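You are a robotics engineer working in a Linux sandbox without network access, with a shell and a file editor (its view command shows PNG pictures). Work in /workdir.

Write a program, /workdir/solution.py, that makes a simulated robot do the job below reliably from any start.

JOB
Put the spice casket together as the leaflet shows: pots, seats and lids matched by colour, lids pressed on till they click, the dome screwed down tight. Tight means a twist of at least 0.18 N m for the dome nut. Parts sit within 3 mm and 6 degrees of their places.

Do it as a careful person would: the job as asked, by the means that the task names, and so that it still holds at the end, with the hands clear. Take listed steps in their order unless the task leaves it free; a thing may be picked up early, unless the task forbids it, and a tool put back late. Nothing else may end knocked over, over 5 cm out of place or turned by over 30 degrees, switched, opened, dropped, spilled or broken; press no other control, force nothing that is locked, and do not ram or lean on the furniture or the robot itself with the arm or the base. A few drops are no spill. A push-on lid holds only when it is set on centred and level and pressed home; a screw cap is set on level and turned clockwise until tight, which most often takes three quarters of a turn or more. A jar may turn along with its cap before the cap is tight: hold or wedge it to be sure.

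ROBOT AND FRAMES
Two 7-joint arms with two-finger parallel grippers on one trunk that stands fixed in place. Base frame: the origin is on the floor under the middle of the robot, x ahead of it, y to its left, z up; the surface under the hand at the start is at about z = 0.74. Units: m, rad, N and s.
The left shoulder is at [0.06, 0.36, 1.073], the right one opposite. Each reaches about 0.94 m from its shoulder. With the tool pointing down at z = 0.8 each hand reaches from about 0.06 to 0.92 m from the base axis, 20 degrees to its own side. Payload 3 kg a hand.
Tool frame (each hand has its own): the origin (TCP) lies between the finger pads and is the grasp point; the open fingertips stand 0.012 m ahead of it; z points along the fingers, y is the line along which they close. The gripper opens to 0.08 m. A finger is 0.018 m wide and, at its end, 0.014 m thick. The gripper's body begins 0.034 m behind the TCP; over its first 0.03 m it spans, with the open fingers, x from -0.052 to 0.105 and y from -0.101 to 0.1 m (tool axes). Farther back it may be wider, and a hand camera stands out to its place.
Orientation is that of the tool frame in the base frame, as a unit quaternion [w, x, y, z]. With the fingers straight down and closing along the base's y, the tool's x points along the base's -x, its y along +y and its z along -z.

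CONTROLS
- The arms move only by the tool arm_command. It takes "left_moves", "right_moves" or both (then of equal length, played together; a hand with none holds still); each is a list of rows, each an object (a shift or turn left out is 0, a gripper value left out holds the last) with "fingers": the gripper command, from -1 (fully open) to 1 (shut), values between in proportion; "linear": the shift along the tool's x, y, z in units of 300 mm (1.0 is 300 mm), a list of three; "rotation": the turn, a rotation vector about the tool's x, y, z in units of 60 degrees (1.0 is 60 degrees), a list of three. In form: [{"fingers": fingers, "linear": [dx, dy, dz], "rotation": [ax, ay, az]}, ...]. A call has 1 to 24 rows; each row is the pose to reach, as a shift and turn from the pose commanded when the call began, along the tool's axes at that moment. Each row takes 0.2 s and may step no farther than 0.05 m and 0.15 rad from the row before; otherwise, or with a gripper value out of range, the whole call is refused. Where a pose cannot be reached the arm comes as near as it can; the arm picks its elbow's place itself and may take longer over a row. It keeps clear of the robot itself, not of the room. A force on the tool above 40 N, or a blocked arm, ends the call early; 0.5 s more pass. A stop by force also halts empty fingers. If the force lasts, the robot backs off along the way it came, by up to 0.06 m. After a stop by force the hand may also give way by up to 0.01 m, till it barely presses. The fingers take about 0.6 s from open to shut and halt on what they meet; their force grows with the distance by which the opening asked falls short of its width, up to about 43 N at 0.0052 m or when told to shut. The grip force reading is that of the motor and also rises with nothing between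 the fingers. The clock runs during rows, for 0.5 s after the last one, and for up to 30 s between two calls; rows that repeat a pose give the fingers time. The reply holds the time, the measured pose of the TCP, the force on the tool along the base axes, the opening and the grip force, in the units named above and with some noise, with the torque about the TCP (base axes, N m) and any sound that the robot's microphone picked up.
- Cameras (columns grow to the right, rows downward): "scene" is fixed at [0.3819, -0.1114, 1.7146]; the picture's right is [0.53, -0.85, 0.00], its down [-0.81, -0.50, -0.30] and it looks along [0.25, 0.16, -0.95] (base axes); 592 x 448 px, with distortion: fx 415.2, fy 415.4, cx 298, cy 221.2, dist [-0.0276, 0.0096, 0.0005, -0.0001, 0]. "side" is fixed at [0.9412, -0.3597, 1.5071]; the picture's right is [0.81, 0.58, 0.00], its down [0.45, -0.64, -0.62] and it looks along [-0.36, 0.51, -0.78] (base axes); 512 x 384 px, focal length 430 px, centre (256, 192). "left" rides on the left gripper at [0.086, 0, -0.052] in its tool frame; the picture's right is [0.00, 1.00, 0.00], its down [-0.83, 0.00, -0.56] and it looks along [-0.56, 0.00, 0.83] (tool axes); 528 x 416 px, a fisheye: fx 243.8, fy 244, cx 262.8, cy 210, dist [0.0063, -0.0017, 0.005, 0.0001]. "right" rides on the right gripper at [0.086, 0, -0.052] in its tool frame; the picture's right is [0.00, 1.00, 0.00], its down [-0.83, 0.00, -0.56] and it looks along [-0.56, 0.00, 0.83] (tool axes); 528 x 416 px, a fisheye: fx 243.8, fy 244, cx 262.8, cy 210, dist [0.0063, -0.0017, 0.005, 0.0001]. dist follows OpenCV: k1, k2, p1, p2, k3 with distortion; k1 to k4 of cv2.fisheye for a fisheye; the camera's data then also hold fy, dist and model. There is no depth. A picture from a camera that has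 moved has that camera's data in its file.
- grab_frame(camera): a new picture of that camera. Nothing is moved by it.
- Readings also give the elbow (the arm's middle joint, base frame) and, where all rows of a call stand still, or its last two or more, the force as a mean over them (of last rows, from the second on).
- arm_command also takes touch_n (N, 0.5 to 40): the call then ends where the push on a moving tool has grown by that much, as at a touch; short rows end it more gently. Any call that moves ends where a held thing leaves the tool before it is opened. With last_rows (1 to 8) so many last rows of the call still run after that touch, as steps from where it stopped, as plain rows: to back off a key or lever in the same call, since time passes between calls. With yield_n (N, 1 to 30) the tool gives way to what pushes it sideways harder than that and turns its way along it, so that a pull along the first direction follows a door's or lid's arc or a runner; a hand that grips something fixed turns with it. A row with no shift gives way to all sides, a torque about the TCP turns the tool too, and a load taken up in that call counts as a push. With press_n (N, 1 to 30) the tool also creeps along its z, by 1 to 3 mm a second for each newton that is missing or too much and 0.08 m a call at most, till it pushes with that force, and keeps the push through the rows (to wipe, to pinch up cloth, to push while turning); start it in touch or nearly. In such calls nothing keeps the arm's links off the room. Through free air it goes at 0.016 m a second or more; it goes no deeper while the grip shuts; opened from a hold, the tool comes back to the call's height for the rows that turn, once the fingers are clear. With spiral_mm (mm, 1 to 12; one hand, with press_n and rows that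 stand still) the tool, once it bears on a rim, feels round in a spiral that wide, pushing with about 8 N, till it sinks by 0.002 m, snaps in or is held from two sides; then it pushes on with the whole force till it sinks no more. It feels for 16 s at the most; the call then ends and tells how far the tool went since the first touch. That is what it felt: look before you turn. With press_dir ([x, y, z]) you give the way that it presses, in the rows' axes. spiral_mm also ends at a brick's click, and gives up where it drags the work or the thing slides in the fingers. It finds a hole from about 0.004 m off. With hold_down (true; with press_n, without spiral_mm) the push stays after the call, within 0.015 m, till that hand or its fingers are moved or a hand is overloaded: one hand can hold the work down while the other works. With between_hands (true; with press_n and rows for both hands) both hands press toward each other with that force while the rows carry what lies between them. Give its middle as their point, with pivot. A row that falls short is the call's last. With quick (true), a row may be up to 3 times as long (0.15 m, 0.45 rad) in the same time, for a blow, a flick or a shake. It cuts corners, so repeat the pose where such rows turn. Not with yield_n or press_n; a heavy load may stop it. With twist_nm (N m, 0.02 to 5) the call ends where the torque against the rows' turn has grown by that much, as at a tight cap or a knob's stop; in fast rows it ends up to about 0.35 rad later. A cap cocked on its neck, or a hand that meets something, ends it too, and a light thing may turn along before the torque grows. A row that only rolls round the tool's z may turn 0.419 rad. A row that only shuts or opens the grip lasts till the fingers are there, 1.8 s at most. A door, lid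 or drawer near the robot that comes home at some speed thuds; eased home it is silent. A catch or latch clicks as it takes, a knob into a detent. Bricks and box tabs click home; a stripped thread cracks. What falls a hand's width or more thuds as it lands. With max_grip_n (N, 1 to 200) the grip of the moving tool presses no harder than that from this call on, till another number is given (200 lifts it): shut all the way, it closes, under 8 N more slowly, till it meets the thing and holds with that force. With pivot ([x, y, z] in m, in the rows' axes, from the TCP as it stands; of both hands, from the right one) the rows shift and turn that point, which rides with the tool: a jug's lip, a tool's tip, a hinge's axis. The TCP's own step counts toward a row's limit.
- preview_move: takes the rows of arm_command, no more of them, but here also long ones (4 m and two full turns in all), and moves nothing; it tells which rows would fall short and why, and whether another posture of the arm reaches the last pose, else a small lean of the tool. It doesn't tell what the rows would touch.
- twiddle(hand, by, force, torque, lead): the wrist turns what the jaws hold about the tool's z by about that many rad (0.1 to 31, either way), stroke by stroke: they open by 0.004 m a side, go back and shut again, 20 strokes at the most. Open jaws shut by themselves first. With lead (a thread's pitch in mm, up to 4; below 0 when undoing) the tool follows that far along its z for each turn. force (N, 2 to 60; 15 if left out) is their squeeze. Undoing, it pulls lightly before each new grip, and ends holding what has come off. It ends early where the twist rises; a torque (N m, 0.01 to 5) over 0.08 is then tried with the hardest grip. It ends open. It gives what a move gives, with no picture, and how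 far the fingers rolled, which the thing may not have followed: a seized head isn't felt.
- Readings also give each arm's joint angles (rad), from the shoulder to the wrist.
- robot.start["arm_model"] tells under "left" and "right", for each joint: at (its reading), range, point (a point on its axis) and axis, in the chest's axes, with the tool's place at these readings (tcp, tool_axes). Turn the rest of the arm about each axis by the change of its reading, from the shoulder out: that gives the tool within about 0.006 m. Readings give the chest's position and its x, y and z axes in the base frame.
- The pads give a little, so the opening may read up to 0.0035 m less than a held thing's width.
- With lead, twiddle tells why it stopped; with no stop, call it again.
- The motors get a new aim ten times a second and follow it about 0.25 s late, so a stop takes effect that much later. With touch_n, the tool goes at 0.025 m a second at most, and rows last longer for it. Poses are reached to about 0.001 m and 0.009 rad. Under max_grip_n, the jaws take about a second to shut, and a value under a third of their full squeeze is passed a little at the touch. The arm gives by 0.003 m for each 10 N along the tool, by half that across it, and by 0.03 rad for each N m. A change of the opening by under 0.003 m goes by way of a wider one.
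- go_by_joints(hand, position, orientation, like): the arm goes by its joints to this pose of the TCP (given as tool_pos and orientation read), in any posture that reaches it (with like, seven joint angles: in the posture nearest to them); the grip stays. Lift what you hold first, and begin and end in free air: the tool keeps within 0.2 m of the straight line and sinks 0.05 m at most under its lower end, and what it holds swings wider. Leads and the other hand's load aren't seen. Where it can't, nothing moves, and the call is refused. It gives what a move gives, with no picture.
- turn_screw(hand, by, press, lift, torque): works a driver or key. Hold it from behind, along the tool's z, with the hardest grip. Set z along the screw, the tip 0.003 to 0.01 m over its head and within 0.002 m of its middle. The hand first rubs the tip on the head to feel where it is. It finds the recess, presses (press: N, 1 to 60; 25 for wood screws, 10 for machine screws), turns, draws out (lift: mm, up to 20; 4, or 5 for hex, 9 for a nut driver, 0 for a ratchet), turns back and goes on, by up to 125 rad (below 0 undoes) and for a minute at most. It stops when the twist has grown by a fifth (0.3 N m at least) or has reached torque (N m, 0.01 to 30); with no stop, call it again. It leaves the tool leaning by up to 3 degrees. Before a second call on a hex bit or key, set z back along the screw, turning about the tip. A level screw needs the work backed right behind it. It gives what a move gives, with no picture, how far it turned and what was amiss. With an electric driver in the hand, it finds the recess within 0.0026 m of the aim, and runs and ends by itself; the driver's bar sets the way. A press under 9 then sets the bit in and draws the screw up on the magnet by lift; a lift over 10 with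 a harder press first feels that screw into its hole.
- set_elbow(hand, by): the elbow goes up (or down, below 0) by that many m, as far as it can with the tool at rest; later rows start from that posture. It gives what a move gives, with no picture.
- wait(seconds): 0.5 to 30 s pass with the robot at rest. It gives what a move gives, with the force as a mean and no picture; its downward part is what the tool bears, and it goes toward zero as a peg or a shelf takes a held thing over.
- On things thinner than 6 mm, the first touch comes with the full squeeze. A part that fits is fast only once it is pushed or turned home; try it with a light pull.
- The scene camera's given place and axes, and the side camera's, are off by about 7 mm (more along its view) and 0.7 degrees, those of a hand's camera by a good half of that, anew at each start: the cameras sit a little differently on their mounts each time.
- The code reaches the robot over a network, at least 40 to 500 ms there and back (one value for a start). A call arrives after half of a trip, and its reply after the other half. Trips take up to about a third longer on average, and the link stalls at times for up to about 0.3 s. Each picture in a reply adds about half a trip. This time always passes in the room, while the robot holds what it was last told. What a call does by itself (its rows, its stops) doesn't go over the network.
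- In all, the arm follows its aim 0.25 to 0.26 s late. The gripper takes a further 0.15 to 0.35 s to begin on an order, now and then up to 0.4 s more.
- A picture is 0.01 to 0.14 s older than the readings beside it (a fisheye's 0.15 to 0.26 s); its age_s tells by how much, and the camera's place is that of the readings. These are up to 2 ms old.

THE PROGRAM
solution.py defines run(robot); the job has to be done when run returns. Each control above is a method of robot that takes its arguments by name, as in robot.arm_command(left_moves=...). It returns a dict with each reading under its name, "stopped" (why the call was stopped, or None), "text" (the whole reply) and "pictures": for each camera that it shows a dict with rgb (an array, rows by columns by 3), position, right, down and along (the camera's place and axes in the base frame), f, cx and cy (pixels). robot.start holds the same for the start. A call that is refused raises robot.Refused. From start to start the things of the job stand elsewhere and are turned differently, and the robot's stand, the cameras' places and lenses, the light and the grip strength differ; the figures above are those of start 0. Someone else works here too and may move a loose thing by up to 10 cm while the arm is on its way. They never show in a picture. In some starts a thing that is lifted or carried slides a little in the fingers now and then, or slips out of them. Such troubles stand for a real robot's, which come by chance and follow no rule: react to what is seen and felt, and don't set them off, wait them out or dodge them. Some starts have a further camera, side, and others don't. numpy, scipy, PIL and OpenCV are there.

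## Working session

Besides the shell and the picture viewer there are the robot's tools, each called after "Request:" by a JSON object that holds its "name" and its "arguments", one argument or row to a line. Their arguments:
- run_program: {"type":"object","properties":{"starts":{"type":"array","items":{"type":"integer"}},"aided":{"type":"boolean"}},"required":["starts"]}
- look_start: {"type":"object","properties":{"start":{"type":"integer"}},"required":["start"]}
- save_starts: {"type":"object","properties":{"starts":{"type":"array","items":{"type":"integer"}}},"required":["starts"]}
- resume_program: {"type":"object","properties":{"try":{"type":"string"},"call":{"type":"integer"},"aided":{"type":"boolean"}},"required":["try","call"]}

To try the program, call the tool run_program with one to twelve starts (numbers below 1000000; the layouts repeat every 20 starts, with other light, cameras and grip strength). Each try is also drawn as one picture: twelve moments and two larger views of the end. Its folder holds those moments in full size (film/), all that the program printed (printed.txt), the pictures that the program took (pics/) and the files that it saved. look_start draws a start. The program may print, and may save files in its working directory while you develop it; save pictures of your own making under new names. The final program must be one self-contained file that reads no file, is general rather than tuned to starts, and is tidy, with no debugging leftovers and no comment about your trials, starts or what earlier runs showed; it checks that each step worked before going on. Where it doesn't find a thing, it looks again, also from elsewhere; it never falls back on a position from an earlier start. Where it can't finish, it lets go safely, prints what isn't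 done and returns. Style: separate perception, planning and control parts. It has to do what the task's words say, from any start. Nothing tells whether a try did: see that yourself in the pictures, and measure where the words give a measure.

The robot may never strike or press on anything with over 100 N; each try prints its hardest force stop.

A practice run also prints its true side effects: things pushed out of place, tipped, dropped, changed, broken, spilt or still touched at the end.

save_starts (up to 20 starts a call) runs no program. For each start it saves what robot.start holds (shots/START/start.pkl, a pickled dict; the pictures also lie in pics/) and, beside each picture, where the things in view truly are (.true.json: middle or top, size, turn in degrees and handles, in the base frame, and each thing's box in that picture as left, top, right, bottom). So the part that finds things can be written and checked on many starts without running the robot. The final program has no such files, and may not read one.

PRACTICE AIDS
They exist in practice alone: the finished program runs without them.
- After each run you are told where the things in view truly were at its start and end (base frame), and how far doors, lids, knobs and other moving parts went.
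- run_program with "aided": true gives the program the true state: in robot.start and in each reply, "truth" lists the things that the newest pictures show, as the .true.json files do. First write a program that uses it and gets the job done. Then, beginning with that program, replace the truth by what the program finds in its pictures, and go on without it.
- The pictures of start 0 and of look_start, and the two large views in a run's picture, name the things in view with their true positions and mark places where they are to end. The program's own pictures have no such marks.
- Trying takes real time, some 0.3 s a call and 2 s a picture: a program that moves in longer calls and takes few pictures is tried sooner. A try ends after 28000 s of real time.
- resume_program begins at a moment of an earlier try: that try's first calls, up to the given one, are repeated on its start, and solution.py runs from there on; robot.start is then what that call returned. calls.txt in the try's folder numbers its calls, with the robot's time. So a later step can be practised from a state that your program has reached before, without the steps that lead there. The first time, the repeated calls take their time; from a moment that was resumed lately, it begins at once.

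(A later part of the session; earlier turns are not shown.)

Request:
{"name": "run_program", "arguments": {
  "starts": [99,100,101,102,103,104,105,106,107,108,109,110],
  "aided": true
}}

```text
start 99: the program ran to its end; ended at 767 s after 372 calls; force stops 0; side effects: none; picture: runs/021_start99/film.png
truly, at the start (base frame, m): casket dish middle [0.67, 0.155, 0.807], turned -90.0 degrees; red spice pot middle [0.75, 0.02, 0.771], turned -90.0 degrees; green spice pot middle [0.498, -0.132, 0.759], turned -20.0 degrees; blue spice pot middle [0.517, 0.037, 0.759], turned -142.0 degrees; white spice pot middle [0.769, -0.06, 0.771], turned 164.0 degrees; engraved dome middle [0.67, 0.342, 0.796], turned -90.0 degrees; red pot lid middle [0.573, -0.067, 0.763], turned -40.0 degrees; green pot lid middle [0.67, 0.02, 0.763], turned -90.0 degrees; blue pot lid middle [0.746, -0.18, 0.759], turned -20.0 degrees; white pot lid middle [0.686, -0.044, 0.763], turned 164.0 degrees; dome nut middle [0.588, -0.131, 0.767], turned 53.0 degrees; tumbler middle [0.575, -0.313, 0.769], turned -90.0 degrees; tumbler middle [0.575, -0.394, 0.769], turned -90.0 degrees; tumbler middle [0.656, -0.313, 0.769], turned -90.0 degrees; tumbler middle [0.656, -0.394, 0.769], turned -90.0 degrees; tumbler middle [0.575, -0.232, 0.769], turned -90.0 degrees
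truly, at the end (base frame, m): casket dish middle [0.662, 0.152, 0.807], turned -94.0 degrees; red spice pot middle [0.688, 0.122, 0.776], turned 71.0 degrees; green spice pot middle [0.693, 0.177, 0.776], turned 72.0 degrees; blue spice pot middle [0.636, 0.182, 0.776], turned -18.0 degrees; white spice pot middle [0.633, 0.125, 0.776], turned -155.0 degrees; engraved dome middle [0.663, 0.153, 0.807], turned -87.0 degrees; red pot lid middle [0.688, 0.122, 0.801], turned -29.0 degrees; green pot lid middle [0.693, 0.177, 0.801], turned -11.0 degrees; blue pot lid middle [0.636, 0.182, 0.801], turned 84.0 degrees; white pot lid middle [0.633, 0.125, 0.801], turned 168.0 degrees; dome nut middle [0.662, 0.152, 0.867], turned 27.0 degrees; brown carton left bottom flap middle [0.388, -0.54, 0.748], turned to 0.0 degrees (shut 90.0, open 0.0); brown carton left wall middle [0.465, -0.54, 0.748], turned to 2.0 degrees (shut 90.0, open 0.0); brown carton front bottom flap middle [0.384, -0.57, 0.742], turned to 0.0 degrees (shut 90.0, open 0.0); brown carton middle [0.465, -0.57, 0.742], turned -90.0 degrees; brown carton left top flap middle [0.543, -0.54, 0.748], turned to 0.0 degrees (shut 90.0, open 0.0)
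truly, parts that move: brown carton left bottom flap turns from 90 (shut) to 0 (open) degrees: 0 at the start, 0 to 0 on the way, 0 at the end; brown carton left wall turns from 90 (shut) to 0 (open) degrees: 2 at the start, 2 to 2 on the way, 2 at the end; brown carton front bottom flap turns from 90 (shut) to 0 (open) degrees: 0 at the start, 0 to 0 on the way, 0 at the end; brown carton left top flap turns from 90 (shut) to 0 (open) degrees: 0 at the start, 0 to 0 on the way, 0 at the end
766 the casket is assembled
fitted 10 clock 766.5 cpu 102

start 100: the program ran to its end; ended at 764 s after 395 calls; force stops 0; side effects: none; picture: runs/021_start100/film.png
truly, at the start (base frame, m): casket dish middle [0.682, 0.192, 0.807], turned -90.0 degrees; red spice pot middle [0.762, 0.057, 0.771], turned -90.0 degrees; green spice pot middle [0.533, -0.064, 0.759], turned -45.0 degrees; blue spice pot middle [0.538, 0.097, 0.759], turned -157.0 degrees; white spice pot middle [0.762, -0.019, 0.771], turned -90.0 degrees; engraved dome middle [0.683, 0.379, 0.796], turned -90.0 degrees; red pot lid middle [0.602, -0.019, 0.763], turned -90.0 degrees; green pot lid middle [0.682, 0.057, 0.763], turned -90.0 degrees; blue pot lid middle [0.787, -0.124, 0.763], turned 96.0 degrees; white pot lid middle [0.682, -0.019, 0.763], turned -90.0 degrees; dome nut middle [0.713, -0.18, 0.755], turned -70.0 degrees; tumbler middle [0.656, -0.182, 0.769], turned -90.0 degrees; tumbler middle [0.656, -0.263, 0.769], turned -90.0 degrees; tumbler middle [0.575, -0.182, 0.769], turned -90.0 degrees; tumbler middle [0.575, -0.263, 0.769], turned -90.0 degrees; tumbler middle [0.656, -0.344, 0.769], turned -90.0 degrees
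truly, at the end (base frame, m): casket dish middle [0.673, 0.192, 0.807], turned -88.0 degrees; red spice pot middle [0.702, 0.165, 0.776], turned -30.0 degrees; green spice pot middle [0.7, 0.221, 0.776], turned 24.0 degrees; blue spice pot middle [0.643, 0.22, 0.776], turned -21.0 degrees; white spice pot middle [0.645, 0.163, 0.776], turned -63.0 degrees; engraved dome middle [0.672, 0.192, 0.807], turned -73.0 degrees; red pot lid middle [0.702, 0.165, 0.801], turned -111.0 degrees; green pot lid middle [0.7, 0.221, 0.801], turned -88.0 degrees; blue pot lid middle [0.643, 0.22, 0.801], turned 107.0 degrees; white pot lid middle [0.645, 0.163, 0.801], turned -81.0 degrees; dome nut middle [0.673, 0.192, 0.867], turned -58.0 degrees; brown carton left bottom flap middle [0.388, -0.49, 0.748], turned to 0.0 degrees (shut 90.0, open 0.0); brown carton left wall middle [0.465, -0.49, 0.748], turned to 2.0 degrees (shut 90.0, open 0.0); brown carton front bottom flap middle [0.384, -0.52, 0.742], turned to 0.0 degrees (shut 90.0, open 0.0); brown carton middle [0.465, -0.52, 0.742], turned -90.0 degrees; brown carton left top flap middle [0.543, -0.49, 0.748], turned to 0.0 degrees (shut 90.0, open 0.0)
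truly, parts that move: brown carton left bottom flap turns from 90 (shut) to 0 (open) degrees: 0 at the start, 0 to 0 on the way, 0 at the end; brown carton left wall turns from 90 (shut) to 0 (open) degrees: 2 at the start, 2 to 2 on the way, 2 at the end; brown carton front bottom flap turns from 90 (shut) to 0 (open) degrees: 0 at the start, 0 to 0 on the way, 0 at the end; brown carton left top flap turns from 90 (shut) to 0 (open) degrees: 0 at the start, 0 to 0 on the way, 0 at the end
764 the casket is assembled
fitted 10 clock 763.9 cpu 100

start 101: the program ran to its end; ended at 806 s after 349 calls; force stops 0; side effects: none; picture: runs/021_start101/film.png
truly, at the start (base frame, m): casket dish middle [0.617, 0.094, 0.807], turned -89.0 degrees; red spice pot middle [0.711, -0.028, 0.771], turned 73.0 degrees; green spice pot middle [0.469, -0.197, 0.759], turned 146.0 degrees; blue spice pot middle [0.485, -0.005, 0.766], turned 159.0 degrees; white spice pot middle [0.7, -0.116, 0.771], turned -89.0 degrees; engraved dome middle [0.615, 0.281, 0.796], turned -89.0 degrees; red pot lid middle [0.541, -0.177, 0.763], turned 93.0 degrees; green pot lid middle [0.622, -0.057, 0.763], turned 172.0 degrees; blue pot lid middle [0.701, -0.192, 0.763], turned -89.0 degrees; white pot lid middle [0.604, -0.131, 0.763], turned -166.0 degrees; dome nut middle [0.509, -0.104, 0.767], turned -18.0 degrees; tumbler middle [0.525, -0.363, 0.769], turned -90.0 degrees; tumbler middle [0.525, -0.282, 0.769], turned -90.0 degrees; tumbler middle [0.606, -0.363, 0.769], turned -90.0 degrees; tumbler middle [0.606, -0.282, 0.769], turned -90.0 degrees; tumbler middle [0.525, -0.444, 0.769], turned -90.0 degrees
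truly, at the end (base frame, m): casket dish middle [0.603, 0.052, 0.807], turned -89.0 degrees; red spice pot middle [0.631, 0.025, 0.776], turned 27.0 degrees; green spice pot middle [0.631, 0.08, 0.776], turned 177.0 degrees; blue spice pot middle [0.574, 0.08, 0.776], turned -93.0 degrees; white spice pot middle [0.576, 0.023, 0.776], turned 84.0 degrees; engraved dome middle [0.604, 0.052, 0.807], turned -88.0 degrees; red pot lid middle [0.631, 0.025, 0.801], turned 95.0 degrees; green pot lid middle [0.631, 0.08, 0.801], turned 150.0 degrees; blue pot lid middle [0.574, 0.08, 0.801], turned 46.0 degrees; white pot lid middle [0.576, 0.023, 0.801], turned 99.0 degrees; dome nut middle [0.603, 0.052, 0.867], turned -32.0 degrees; tumbler middle [0.525, -0.444, 0.769], turned -90.0 degrees; brown carton left wall middle [0.415, -0.59, 0.748], turned to 2.0 degrees (shut 90.0, open 0.0); brown carton left bottom flap middle [0.338, -0.59, 0.748], turned to 0.0 degrees (shut 90.0, open 0.0); brown carton left top flap middle [0.493, -0.59, 0.748], turned to 0.0 degrees (shut 90.0, open 0.0); brown carton middle [0.415, -0.62, 0.742], turned -90.0 degrees
truly, parts that move: brown carton left wall turns from 90 (shut) to 0 (open) degrees: 2 at the start, 2 to 2 on the way, 2 at the end; brown carton left bottom flap turns from 90 (shut) to 0 (open) degrees: 0 at the start, 0 to 0 on the way, 0 at the end; brown carton left top flap turns from 90 (shut) to 0 (open) degrees: 0 at the start, 0 to 0 on the way, 0 at the end
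337 trouble: the right arm was stopped: stopped in row 1 (right hand): the held thing left the tool; the commanded pose is now the measured one
806 the casket is assembled
fitted 10 clock 805.9 cpu 94

start 102: the program ran to its end; ended at 757 s after 398 calls; force stops 0; side effects: none; picture: runs/021_start102/film.png
truly, at the start (base frame, m): casket dish middle [0.586, 0.242, 0.807], turned -3.0 degrees; red spice pot middle [0.737, 0.162, 0.771], turned 140.0 degrees; green spice pot middle [0.57, -0.034, 0.771], turned -113.0 degrees; blue spice pot middle [0.508, 0.105, 0.759], turned 139.0 degrees; white spice pot middle [0.77, 0.033, 0.771], turned -147.0 degrees; engraved dome middle [0.67, 0.442, 0.796], turned -90.0 degrees; red pot lid middle [0.497, 0.035, 0.751], turned 178.0 degrees; green pot lid middle [0.67, 0.12, 0.763], turned -90.0 degrees; blue pot lid middle [0.713, -0.033, 0.763], turned -88.0 degrees; white pot lid middle [0.67, 0.044, 0.763], turned -90.0 degrees; dome nut middle [0.756, -0.097, 0.755], turned -71.0 degrees; tumbler middle [0.656, -0.213, 0.769], turned -90.0 degrees; tumbler middle [0.575, -0.213, 0.769], turned -90.0 degrees; tumbler middle [0.656, -0.132, 0.769], turned -90.0 degrees; tumbler middle [0.575, -0.132, 0.769], turned -90.0 degrees; tumbler middle [0.656, -0.294, 0.769], turned -90.0 degrees
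truly, at the end (base frame, m): casket dish middle [0.592, 0.246, 0.807], turned -7.0 degrees; red spice pot middle [0.622, 0.27, 0.776], turned 147.0 degrees; green spice pot middle [0.567, 0.277, 0.776], turned 59.0 degrees; blue spice pot middle [0.561, 0.221, 0.776], turned -13.0 degrees; white spice pot middle [0.616, 0.215, 0.776], turned -3.0 degrees; engraved dome middle [0.591, 0.245, 0.807], turned -89.0 degrees; red pot lid middle [0.622, 0.27, 0.801], turned 37.0 degrees; green pot lid middle [0.567, 0.277, 0.801], turned 178.0 degrees; blue pot lid middle [0.561, 0.221, 0.801], turned 54.0 degrees; white pot lid middle [0.616, 0.215, 0.801], turned 2.0 degrees; dome nut middle [0.592, 0.246, 0.867], turned -76.0 degrees; brown carton left bottom flap middle [0.388, -0.44, 0.748], turned to 0.0 degrees (shut 90.0, open 0.0); brown carton front bottom flap middle [0.384, -0.47, 0.742], turned to 0.0 degrees (shut 90.0, open 0.0); brown carton left wall middle [0.465, -0.44, 0.748], turned to 2.0 degrees (shut 90.0, open 0.0); brown carton middle [0.465, -0.47, 0.742], turned -90.0 degrees; brown carton back bottom flap middle [0.384, -0.61, 0.751], turned to 0.0 degrees (shut 90.0, open 0.0)
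truly, parts that move: brown carton left bottom flap turns from 90 (shut) to 0 (open) degrees: 0 at the start, 0 to 0 on the way, 0 at the end; brown carton front bottom flap turns from 90 (shut) to 0 (open) degrees: 0 at the start, 0 to 0 on the way, 0 at the end; brown carton left wall turns from 90 (shut) to 0 (open) degrees: 2 at the start, 2 to 2 on the way, 2 at the end; brown carton back bottom flap turns from 90 (shut) to 0 (open) degrees: 0 at the start, 0 to 0 on the way, 0 at the end; brown carton back wall turns from 90 (shut) to 0 (open) degrees: 178 at the start, 178 to 178 on the way, 178 at the end; brown carton left top flap turns from 90 (shut) to 0 (open) degrees: 0 at the start, 0 to 0 on the way, 0 at the end
438 trouble: the left arm was stopped: stopped in row 15 (left hand): the held thing left the tool; the commanded pose is now the measured one
757 the casket is assembled
fitted 10 clock 756.6 cpu 109

start 103: the program ran to its end; ended at 781 s after 352 calls; force stops 0; side effects: none; picture: runs/021_start103/film.png
truly, at the start (base frame, m): casket dish middle [0.62, 0.055, 0.807], turned -90.0 degrees; red spice pot middle [0.72, -0.083, 0.771], turned 13.0 degrees; green spice pot middle [0.474, -0.236, 0.759], turned 104.0 degrees; blue spice pot middle [0.461, -0.131, 0.759], turned -96.0 degrees; white spice pot middle [0.7, -0.156, 0.771], turned -90.0 degrees; engraved dome middle [0.62, 0.242, 0.796], turned -90.0 degrees; red pot lid middle [0.596, -0.216, 0.763], turned 89.0 degrees; green pot lid middle [0.62, -0.08, 0.763], turned -90.0 degrees; blue pot lid middle [0.677, -0.264, 0.763], turned -4.0 degrees; white pot lid middle [0.62, -0.156, 0.763], turned -90.0 degrees; dome nut middle [0.769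, -0.215, 0.755], turned 85.0 degrees; tumbler middle [0.606, -0.413, 0.769], turned -90.0 degrees; tumbler middle [0.525, -0.413, 0.769], turned -90.0 degrees; tumbler middle [0.606, -0.332, 0.769], turned -90.0 degrees; tumbler middle [0.525, -0.332, 0.769], turned -90.0 degrees; tumbler middle [0.606, -0.494, 0.769], turned -90.0 degrees
truly, at the end (base frame, m): casket dish middle [0.62, 0.055, 0.807], turned -90.0 degrees; red spice pot middle [0.647, 0.026, 0.776], turned -40.0 degrees; green spice pot middle [0.649, 0.083, 0.776], turned 156.0 degrees; blue spice pot middle [0.591, 0.082, 0.776], turned 29.0 degrees; white spice pot middle [0.592, 0.027, 0.776], turned -23.0 degrees; engraved dome middle [0.619, 0.056, 0.807], turned -88.0 degrees; red pot lid middle [0.647, 0.026, 0.801], turned 121.0 degrees; green pot lid middle [0.649, 0.083, 0.801], turned -40.0 degrees; blue pot lid middle [0.591, 0.082, 0.801], turned 123.0 degrees; white pot lid middle [0.592, 0.027, 0.801], turned 112.0 degrees; dome nut middle [0.62, 0.055, 0.867], turned 71.0 degrees; tumbler middle [0.525, -0.494, 0.769], turned -90.0 degrees; tumbler middle [0.525, -0.413, 0.769], turned -90.0 degrees; brown carton left wall middle [0.415, -0.64, 0.748], turned to 2.0 degrees (shut 90.0, open 0.0); brown carton left bottom flap middle [0.338, -0.64, 0.748], turned to 0.0 degrees (shut 90.0, open 0.0); brown carton left top flap middle [0.493, -0.64, 0.748], turned to 0.0 degrees (shut 90.0, open 0.0)
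truly, parts that move: brown carton left wall turns from 90 (shut) to 0 (open) degrees: 2 at the start, 2 to 2 on the way, 2 at the end; brown carton left bottom flap turns from 90 (shut) to 0 (open) degrees: 0 at the start, 0 to 0 on the way, 0 at the end; brown carton left top flap turns from 90 (shut) to 0 (open) degrees: 0 at the start, 0 to 0 on the way, 0 at the end
781 the casket is assembled
fitted 10 clock 781.1 cpu 100

start 104: the program ran to its end; ended at 893 s after 358 calls; force stops 0; side effects: none; picture: runs/021_start104/film.png
truly, at the start (base frame, m): casket dish middle [0.62, 0.105, 0.807], turned -90.0 degrees; red spice pot middle [0.7, -0.03, 0.771], turned -90.0 degrees; green spice pot middle [0.502, -0.212, 0.771], turned 15.0 degrees; blue spice pot middle [0.477, 0.055, 0.764], turned -96.0 degrees; white spice pot middle [0.7, -0.106, 0.771], turned -90.0 degrees; engraved dome middle [0.62, 0.292, 0.796], turned -90.0 degrees; red pot lid middle [0.508, -0.107, 0.763], turned 18.0 degrees; green pot lid middle [0.546, -0.02, 0.763], turned -109.0 degrees; blue pot lid middle [0.73, -0.172, 0.763], turned 30.0 degrees; white pot lid middle [0.62, -0.106, 0.763], turned -90.0 degrees; dome nut middle [0.661, -0.242, 0.755], turned -79.0 degrees; tumbler middle [0.525, -0.363, 0.769], turned -90.0 degrees; blue work board middle [0.62, 0.08, 0.746], turned -90.0 degrees; tumbler middle [0.525, -0.282, 0.769], turned -90.0 degrees; tumbler middle [0.525, -0.444, 0.769], turned -90.0 degrees; tumbler middle [0.606, -0.363, 0.769], turned -90.0 degrees
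truly, at the end (base frame, m): casket dish middle [0.616, 0.096, 0.807], turned -93.0 degrees; red spice pot middle [0.642, 0.066, 0.776], turned -156.0 degrees; green spice pot middle [0.646, 0.122, 0.776], turned -70.0 degrees; blue spice pot middle [0.59, 0.125, 0.776], turned 19.0 degrees; white spice pot middle [0.586, 0.07, 0.776], turned 146.0 degrees; engraved dome middle [0.616, 0.095, 0.807], turned -92.0 degrees; red pot lid middle [0.642, 0.066, 0.801], turned 52.0 degrees; green pot lid middle [0.646, 0.122, 0.801], turned 121.0 degrees; blue pot lid middle [0.59, 0.125, 0.801], turned 152.0 degrees; white pot lid middle [0.586, 0.07, 0.801], turned -86.0 degrees; dome nut middle [0.616, 0.096, 0.867], turned -135.0 degrees; tumbler middle [0.525, -0.444, 0.769], turned -90.0 degrees; brown carton left wall middle [0.415, -0.59, 0.748], turned to 2.0 degrees (shut 90.0, open 0.0); brown carton left bottom flap middle [0.338, -0.59, 0.748], turned to 0.0 degrees (shut 90.0, open 0.0); brown carton left top flap middle [0.492, -0.59, 0.748], turned to 0.0 degrees (shut 90.0, open 0.0); brown carton middle [0.415, -0.62, 0.742], turned -90.0 degrees
truly, parts that move: brown carton left wall turns from 90 (shut) to 0 (open) degrees: 2 at the start, 2 to 2 on the way, 2 at the end; brown carton left bottom flap turns from 90 (shut) to 0 (open) degrees: 0 at the start, 0 to 0 on the way, 0 at the end; brown carton left top flap turns from 90 (shut) to 0 (open) degrees: 0 at the start, 0 to 0 on the way, 0 at the end
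892 the casket is assembled
fitted 10 clock 892.3 cpu 106

start 105: the program ran to its end; ended at 891 s after 354 calls; force stops 0; side effects: none; picture: runs/021_start105/film.png
truly, at the start (base frame, m): casket dish middle [0.621, 0.143, 0.807], turned -89.0 degrees; red spice pot middle [0.704, 0.01, 0.771], turned -89.0 degrees; green spice pot middle [0.444, -0.1, 0.759], turned 151.0 degrees; blue spice pot middle [0.493, 0.007, 0.767], turned 31.0 degrees; white spice pot middle [0.716, -0.087, 0.771], turned 76.0 degrees; engraved dome middle [0.617, 0.33, 0.796], turned -89.0 degrees; red pot lid middle [0.517, -0.066, 0.763], turned -179.0 degrees; green pot lid middle [0.624, 0.008, 0.763], turned -89.0 degrees; blue pot lid middle [0.644, -0.137, 0.763], turned 58.0 degrees; white pot lid middle [0.626, -0.068, 0.763], turned -89.0 degrees; dome nut middle [0.786, -0.124, 0.755], turned -115.0 degrees; tumbler middle [0.525, -0.232, 0.769], turned -90.0 degrees; tumbler middle [0.525, -0.313, 0.769], turned -90.0 degrees; tumbler middle [0.606, -0.232, 0.769], turned -90.0 degrees; tumbler middle [0.525, -0.394, 0.769], turned -90.0 degrees; tumbler middle [0.606, -0.313, 0.769], turned -90.0 degrees
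truly, at the end (base frame, m): casket dish middle [0.617, 0.149, 0.807], turned -89.0 degrees; red spice pot middle [0.646, 0.122, 0.776], turned 66.0 degrees; green spice pot middle [0.644, 0.178, 0.776], turned 2.0 degrees; blue spice pot middle [0.588, 0.177, 0.776], turned 133.0 degrees; white spice pot middle [0.59, 0.121, 0.776], turned -109.0 degrees; engraved dome middle [0.617, 0.148, 0.807], turned -86.0 degrees; red pot lid middle [0.646, 0.122, 0.801], turned 48.0 degrees; green pot lid middle [0.644, 0.178, 0.801], turned -87.0 degrees; blue pot lid middle [0.588, 0.177, 0.801], turned -83.0 degrees; white pot lid middle [0.59, 0.121, 0.801], turned -82.0 degrees; dome nut middle [0.617, 0.149, 0.867], turned -128.0 degrees; brown carton left wall middle [0.415, -0.54, 0.748], turned to 2.0 degrees (shut 90.0, open 0.0); brown carton left bottom flap middle [0.338, -0.54, 0.748], turned to 0.0 degrees (shut 90.0, open 0.0); brown carton middle [0.415, -0.57, 0.742], turned -90.0 degrees; brown carton left top flap middle [0.493, -0.54, 0.748], turned to 0.0 degrees (shut 90.0, open 0.0); brown carton front bottom flap middle [0.334, -0.57, 0.742], turned to 0.0 degrees (shut 90.0, open 0.0)
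truly, parts that move: brown carton left wall turns from 90 (shut) to 0 (open) degrees: 2 at the start, 2 to 2 on the way, 2 at the end; brown carton left bottom flap turns from 90 (shut) to 0 (open) degrees: 0 at the start, 0 to 0 on the way, 0 at the end; brown carton left top flap turns from 90 (shut) to 0 (open) degrees: 0 at the start, 0 to 0 on the way, 0 at the end; brown carton front bottom flap turns from 90 (shut) to 0 (open) degrees: 0 at the start, 0 to 0 on the way, 0 at the end
891 the casket is assembled
fitted 10 clock 891.3 cpu 75

start 106: the program ran to its end; ended at 744 s after 401 calls; force stops 0; side effects: none; picture: runs/021_start106/film.png
truly, at the start (base frame, m): casket dish middle [0.671, 0.055, 0.807], turned 178.0 degrees; red spice pot middle [0.669, -0.082, 0.771], turned 88.0 degrees; green spice pot middle [0.489, -0.251, 0.767], turned -53.0 degrees; blue spice pot middle [0.478, -0.009, 0.765], turned -29.0 degrees; white spice pot middle [0.7, -0.156, 0.771], turned -90.0 degrees; engraved dome middle [0.62, 0.242, 0.796], turned -90.0 degrees; red pot lid middle [0.475, -0.144, 0.751], turned -99.0 degrees; green pot lid middle [0.56, -0.085, 0.763], turned 178.0 degrees; blue pot lid middle [0.669, -0.24, 0.763], turned -149.0 degrees; white pot lid middle [0.563, -0.159, 0.763], turned 162.0 degrees; dome nut middle [0.443, -0.072, 0.755], turned -29.0 degrees; tumbler middle [0.525, -0.332, 0.769], turned -90.0 degrees; tumbler middle [0.525, -0.413, 0.769], turned -90.0 degrees; tumbler middle [0.606, -0.332, 0.769], turned -90.0 degrees; tumbler middle [0.606, -0.413, 0.769], turned -90.0 degrees; tumbler middle [0.525, -0.494, 0.769], turned -90.0 degrees
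truly, at the end (base frame, m): casket dish middle [0.644, 0.061, 0.807], turned 178.0 degrees; red spice pot middle [0.616, 0.034, 0.776], turned -35.0 degrees; green spice pot middle [0.672, 0.033, 0.776], turned -95.0 degrees; blue spice pot middle [0.674, 0.088, 0.776], turned -15.0 degrees; white spice pot middle [0.618, 0.091, 0.776], turned 21.0 degrees; engraved dome middle [0.645, 0.062, 0.807], turned -90.0 degrees; red pot lid middle [0.616, 0.034, 0.801], turned 132.0 degrees; green pot lid middle [0.672, 0.033, 0.801], turned -78.0 degrees; blue pot lid middle [0.674, 0.088, 0.801], turned -113.0 degrees; white pot lid middle [0.618, 0.091, 0.801], turned -43.0 degrees; dome nut middle [0.644, 0.061, 0.867], turned -62.0 degrees; tumbler middle [0.525, -0.494, 0.769], turned -90.0 degrees; tumbler middle [0.525, -0.413, 0.769], turned -90.0 degrees; brown carton left wall middle [0.415, -0.64, 0.748], turned to 2.0 degrees (shut 90.0, open 0.0); brown carton left bottom flap middle [0.338, -0.64, 0.748], turned to 0.0 degrees (shut 90.0, open 0.0); brown carton left top flap middle [0.493, -0.64, 0.748], turned to 0.0 degrees (shut 90.0, open 0.0)
truly, parts that move: brown carton left wall turns from 90 (shut) to 0 (open) degrees: 2 at the start, 2 to 2 on the way, 2 at the end; brown carton left bottom flap turns from 90 (shut) to 0 (open) degrees: 0 at the start, 0 to 0 on the way, 0 at the end; brown carton left top flap turns from 90 (shut) to 0 (open) degrees: 0 at the start, 0 to 0 on the way, 0 at the end
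182 trouble: the right arm was stopped: stopped in row 8 (right hand): the held thing left the tool; the commanded pose is now the measured one
529 trouble: the nut does not come free
744 the casket is assembled
fitted 10 clock 743.5 cpu 81

start 107: the program ran to its end; ended at 889 s after 482 calls; force stops 0; side effects: none; picture: runs/021_start107/film.png
truly, at the start (base frame, m): casket dish middle [0.72, 0.255, 0.807], turned -90.0 degrees; red spice pot middle [0.8, 0.12, 0.771], turned -90.0 degrees; green spice pot middle [0.675, -0.06, 0.771], turned 14.0 degrees; blue spice pot middle [0.586, 0.184, 0.766], turned 174.0 degrees; white spice pot middle [0.8, 0.044, 0.771], turned -90.0 degrees; engraved dome middle [0.72, 0.442, 0.796], turned -90.0 degrees; red pot lid middle [0.556, 0.063, 0.751], turned 43.0 degrees; green pot lid middle [0.72, 0.12, 0.763], turned -90.0 degrees; blue pot lid middle [0.8, -0.032, 0.763], turned -90.0 degrees; white pot lid middle [0.732, 0.032, 0.763], turned -155.0 degrees; dome nut middle [0.808, -0.089, 0.755], turned -6.0 degrees; tumbler middle [0.625, -0.213, 0.769], turned -90.0 degrees; tumbler middle [0.625, -0.132, 0.769], turned -90.0 degrees; tumbler middle [0.625, -0.294, 0.769], turned -90.0 degrees; blue work board middle [0.72, 0.23, 0.746], turned -90.0 degrees; tumbler middle [0.706, -0.213, 0.769], turned -90.0 degrees
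truly, at the end (base frame, m): casket dish middle [0.716, 0.255, 0.807], turned -88.0 degrees; red spice pot middle [0.744, 0.228, 0.776], turned 118.0 degrees; green spice pot middle [0.744, 0.284, 0.776], turned 12.0 degrees; blue spice pot middle [0.686, 0.282, 0.776], turned -1.0 degrees; white spice pot middle [0.689, 0.226, 0.776], turned 2.0 degrees; engraved dome middle [0.716, 0.255, 0.807], turned -44.0 degrees; red pot lid middle [0.744, 0.228, 0.801], turned 149.0 degrees; green pot lid middle [0.744, 0.284, 0.801], turned -88.0 degrees; blue pot lid middle [0.686, 0.282, 0.801], turned 83.0 degrees; white pot lid middle [0.689, 0.226, 0.801], turned 72.0 degrees; dome nut middle [0.716, 0.255, 0.867], turned -20.0 degrees; brown carton left bottom flap middle [0.438, -0.44, 0.748], turned to 0.0 degrees (shut 90.0, open 0.0); brown carton front bottom flap middle [0.434, -0.47, 0.742], turned to 0.0 degrees (shut 90.0, open 0.0); brown carton back bottom flap middle [0.434, -0.61, 0.751], turned to 0.0 degrees (shut 90.0, open 0.0); brown carton left wall middle [0.515, -0.44, 0.748], turned to 2.0 degrees (shut 90.0, open 0.0); brown carton middle [0.515, -0.47, 0.742], turned -90.0 degrees
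truly, parts that move: brown carton left bottom flap turns from 90 (shut) to 0 (open) degrees: 0 at the start, 0 to 0 on the way, 0 at the end; brown carton front bottom flap turns from 90 (shut) to 0 (open) degrees: 0 at the start, 0 to 0 on the way, 0 at the end; brown carton back bottom flap turns from 90 (shut) to 0 (open) degrees: 0 at the start, 0 to 0 on the way, 0 at the end; brown carton left wall turns from 90 (shut) to 0 (open) degrees: 2 at the start, 2 to 2 on the way, 2 at the end; brown carton back wall turns from 90 (shut) to 0 (open) degrees: 178 at the start, 178 to 178 on the way, 178 at the end
262 trouble: the left arm was stopped: stopped in row 12 (left hand): the held thing left the tool; the commanded pose is now the measured one
533 trouble: the left arm was stopped: stopped in row 16 (left hand): the held thing left the tool; the commanded pose is now the measured one
889 the casket is assembled
fitted 10 clock 889.3 cpu 139

start 108: the program ran to its end; ended at 977 s after 523 calls; force stops 0; side effects: none; picture: runs/021_start108/film.png
truly, at the start (base frame, m): casket dish middle [0.717, 0.15, 0.807], turned -91.0 degrees; red spice pot middle [0.795, 0.014, 0.771], turned -91.0 degrees; green spice pot middle [0.633, -0.136, 0.771], turned -91.0 degrees; blue spice pot middle [0.635, 0.016, 0.771], turned -91.0 degrees; white spice pot middle [0.794, -0.062, 0.771], turned -91.0 degrees; engraved dome middle [0.719, 0.337, 0.796], turned -91.0 degrees; red pot lid middle [0.634, -0.06, 0.763], turned -91.0 degrees; green pot lid middle [0.731, 0.009, 0.763], turned 100.0 degrees; blue pot lid middle [0.895, -0.151, 0.751], turned 31.0 degrees; white pot lid middle [0.699, -0.085, 0.763], turned -173.0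 degrees; dome nut middle [0.551, 0.004, 0.755], turned -160.0 degrees; tumbler middle [0.625, -0.232, 0.769], turned -90.0 degrees; tumbler middle [0.625, -0.313, 0.769], turned -90.0 degrees; tumbler middle [0.706, -0.232, 0.769], turned -90.0 degrees; tumbler middle [0.706, -0.313, 0.769], turned -90.0 degrees; tumbler middle [0.625, -0.394, 0.769], turned -90.0 degrees
truly, at the end (base frame, m): casket dish middle [0.706, 0.153, 0.807], turned -90.0 degrees; red spice pot middle [0.735, 0.125, 0.776], turned -155.0 degrees; green spice pot middle [0.735, 0.181, 0.776], turned -168.0 degrees; blue spice pot middle [0.678, 0.182, 0.776], turned 165.0 degrees; white spice pot middle [0.678, 0.125, 0.776], turned -91.0 degrees; engraved dome middle [0.706, 0.154, 0.807], turned -47.0 degrees; red pot lid middle [0.735, 0.125, 0.801], turned -121.0 degrees; green pot lid middle [0.735, 0.181, 0.801], turned 92.0 degrees; blue pot lid middle [0.678, 0.182, 0.801], turned -18.0 degrees; white pot lid middle [0.678, 0.125, 0.801], turned -114.0 degrees; dome nut middle [0.706, 0.153, 0.867], turned -176.0 degrees; brown carton left bottom flap middle [0.438, -0.54, 0.748], turned to 0.0 degrees (shut 90.0, open 0.0); brown carton front bottom flap middle [0.434, -0.57, 0.742], turned to 0.0 degrees (shut 90.0, open 0.0); brown carton left wall middle [0.515, -0.54, 0.748], turned to 2.0 degrees (shut 90.0, open 0.0); brown carton middle [0.515, -0.57, 0.742], turned -90.0 degrees; brown carton left top flap middle [0.593, -0.54, 0.748], turned to 0.0 degrees (shut 90.0, open 0.0)
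truly, parts that move: brown carton left bottom flap turns from 90 (shut) to 0 (open) degrees: 0 at the start, 0 to 0 on the way, 0 at the end; brown carton front bottom flap turns from 90 (shut) to 0 (open) degrees: 0 at the start, 0 to 0 on the way, 0 at the end; brown carton left wall turns from 90 (shut) to 0 (open) degrees: 2 at the start, 2 to 2 on the way, 2 at the end; brown carton left top flap turns from 90 (shut) to 0 (open) degrees: 0 at the start, 0 to 0 on the way, 0 at the end; brown carton back bottom flap turns from 90 (shut) to 0 (open) degrees: 0 at the start, 0 to 0 on the way, 0 at the end
180 trouble: the left arm was stopped: stopped in row 19 (left hand): the held thing left the tool; the commanded pose is now the measured one
977 the casket is assembled
fitted 10 clock 976.6 cpu 116

start 109: the program ran to its end; ended at 745 s after 364 calls; force stops 0; side effects: none; picture: runs/021_start109/film.png
truly, at the start (base frame, m): casket dish middle [0.617, 0.197, 0.807], turned -15.0 degrees; red spice pot middle [0.707, 0.063, 0.771], turned -90.0 degrees; green spice pot middle [0.573, -0.085, 0.771], turned -62.0 degrees; blue spice pot middle [0.547, 0.064, 0.771], turned -90.0 degrees; white spice pot middle [0.694, -0.068, 0.771], turned 85.0 degrees; engraved dome middle [0.629, 0.386, 0.796], turned -90.0 degrees; red pot lid middle [0.565, -0.014, 0.763], turned 3.0 degrees; green pot lid middle [0.627, 0.064, 0.763], turned -90.0 degrees; blue pot lid middle [0.74, -0.153, 0.751], turned -162.0 degrees; white pot lid middle [0.627, -0.012, 0.763], turned -90.0 degrees; dome nut middle [0.48, 0.043, 0.755], turned 173.0 degrees; tumbler middle [0.525, -0.263, 0.769], turned -90.0 degrees; tumbler middle [0.525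, -0.182, 0.769], turned -90.0 degrees; tumbler middle [0.606, -0.263, 0.769], turned -90.0 degrees; tumbler middle [0.606, -0.182, 0.769], turned -90.0 degrees; tumbler middle [0.525, -0.344, 0.769], turned -90.0 degrees
truly, at the end (base frame, m): casket dish middle [0.617, 0.197, 0.807], turned -15.0 degrees; red spice pot middle [0.652, 0.217, 0.776], turned -45.0 degrees; green spice pot middle [0.597, 0.232, 0.776], turned -3.0 degrees; blue spice pot middle [0.582, 0.177, 0.776], turned 165.0 degrees; white spice pot middle [0.636, 0.163, 0.776], turned -128.0 degrees; engraved dome middle [0.616, 0.197, 0.807], turned -91.0 degrees; red pot lid middle [0.652, 0.217, 0.801], turned -147.0 degrees; green pot lid middle [0.597, 0.232, 0.801], turned -75.0 degrees; blue pot lid middle [0.582, 0.177, 0.801], turned -57.0 degrees; white pot lid middle [0.636, 0.163, 0.801], turned -76.0 degrees; dome nut middle [0.617, 0.197, 0.867], turned 158.0 degrees; brown carton left wall middle [0.415, -0.49, 0.748], turned to 2.0 degrees (shut 90.0, open 0.0); brown carton left bottom flap middle [0.338, -0.49, 0.748], turned to 0.0 degrees (shut 90.0, open 0.0); brown carton middle [0.415, -0.52, 0.742], turned -90.0 degrees; brown carton left top flap middle [0.492, -0.49, 0.748], turned to 0.0 degrees (shut 90.0, open 0.0); brown carton front bottom flap middle [0.334, -0.52, 0.742], turned to 0.0 degrees (shut 90.0, open 0.0)
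truly, parts that move: brown carton left wall turns from 90 (shut) to 0 (open) degrees: 2 at the start, 2 to 2 on the way, 2 at the end; brown carton left bottom flap turns from 90 (shut) to 0 (open) degrees: 0 at the start, 0 to 0 on the way, 0 at the end; brown carton front bottom flap turns from 90 (shut) to 0 (open) degrees: 0 at the start, 0 to 0 on the way, 0 at the end; brown carton left top flap turns from 90 (shut) to 0 (open) degrees: 0 at the start, 0 to 0 on the way, 0 at the end
745 the casket is assembled
fitted 10 clock 745.2 cpu 74

start 110: the program ran to its end; ended at 674 s after 444 calls; force stops 0; side effects: none; picture: runs/021_start110/film.png
truly, at the start (base frame, m): casket dish middle [0.605, 0.157, 0.807], turned 0.0 degrees; red spice pot middle [0.818, 0.017, 0.771], turned -138.0 degrees; green spice pot middle [0.558, -0.185, 0.759], turned -85.0 degrees; blue spice pot middle [0.56, 0.007, 0.759], turned 20.0 degrees; white spice pot middle [0.8, -0.056, 0.771], turned -90.0 degrees; engraved dome middle [0.72, 0.342, 0.796], turned -90.0 degrees; red pot lid middle [0.64, -0.056, 0.763], turned -90.0 degrees; green pot lid middle [0.72, 0.056, 0.763], turned 176.0 degrees; blue pot lid middle [0.827, -0.185, 0.758], turned 121.0 degrees; white pot lid middle [0.72, -0.056, 0.763], turned -90.0 degrees; dome nut middle [0.573, -0.075, 0.755], turned -38.0 degrees; tumbler middle [0.625, -0.232, 0.769], turned -90.0 degrees; tumbler middle [0.625, -0.313, 0.769], turned -90.0 degrees; tumbler middle [0.625, -0.394, 0.769], turned -90.0 degrees; tumbler middle [0.706, -0.232, 0.769], turned -90.0 degrees; tumbler middle [0.706, -0.313, 0.769], turned -90.0 degrees
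truly, at the end (base frame, m): casket dish middle [0.632, 0.158, 0.807], turned -5.0 degrees; red spice pot middle [0.662, 0.183, 0.776], turned 80.0 degrees; green spice pot middle [0.607, 0.189, 0.776], turned -166.0 degrees; blue spice pot middle [0.602, 0.132, 0.776], turned -139.0 degrees; white spice pot middle [0.657, 0.127, 0.776], turned 54.0 degrees; engraved dome middle [0.633, 0.159, 0.807], turned -89.0 degrees; red pot lid middle [0.662, 0.183, 0.801], turned -73.0 degrees; green pot lid middle [0.607, 0.189, 0.801], turned -8.0 degrees; blue pot lid middle [0.602, 0.132, 0.801], turned 150.0 degrees; white pot lid middle [0.657, 0.127, 0.801], turned 36.0 degrees; dome nut middle [0.586, 0.009, 0.752], turned 22.0 degrees; brown carton left bottom flap middle [0.438, -0.54, 0.748], turned to 0.0 degrees (shut 90.0, open 0.0); brown carton front bottom flap middle [0.434, -0.57, 0.742], turned to 0.0 degrees (shut 90.0, open 0.0); brown carton left wall middle [0.515, -0.54, 0.748], turned to 2.0 degrees (shut 90.0, open 0.0); brown carton middle [0.515, -0.57, 0.742], turned -90.0 degrees; brown carton left top flap middle [0.592, -0.54, 0.748], turned to 0.0 degrees (shut 90.0, open 0.0)
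truly, parts that move: brown carton left bottom flap turns from 90 (shut) to 0 (open) degrees: 0 at the start, 0 to 0 on the way, 0 at the end; brown carton front bottom flap turns from 90 (shut) to 0 (open) degrees: 0 at the start, 0 to 0 on the way, 0 at the end; brown carton left wall turns from 90 (shut) to 0 (open) degrees: 2 at the start, 2 to 2 on the way, 2 at the end; brown carton left top flap turns from 90 (shut) to 0 (open) degrees: 0 at the start, 0 to 0 on the way, 0 at the end; brown carton back bottom flap turns from 90 (shut) to 0 (open) degrees: 0 at the start, 0 to 0 on the way, 0 at the end
564 trouble: the left arm was stopped: stopped in row 10 (left hand): the held thing left the tool; the commanded pose is now the measured one
650 stuck: out of reach: nut
668 stuck: out of reach: nut
674 not done: nut
fitted 9 clock 674.2 cpu 96
```

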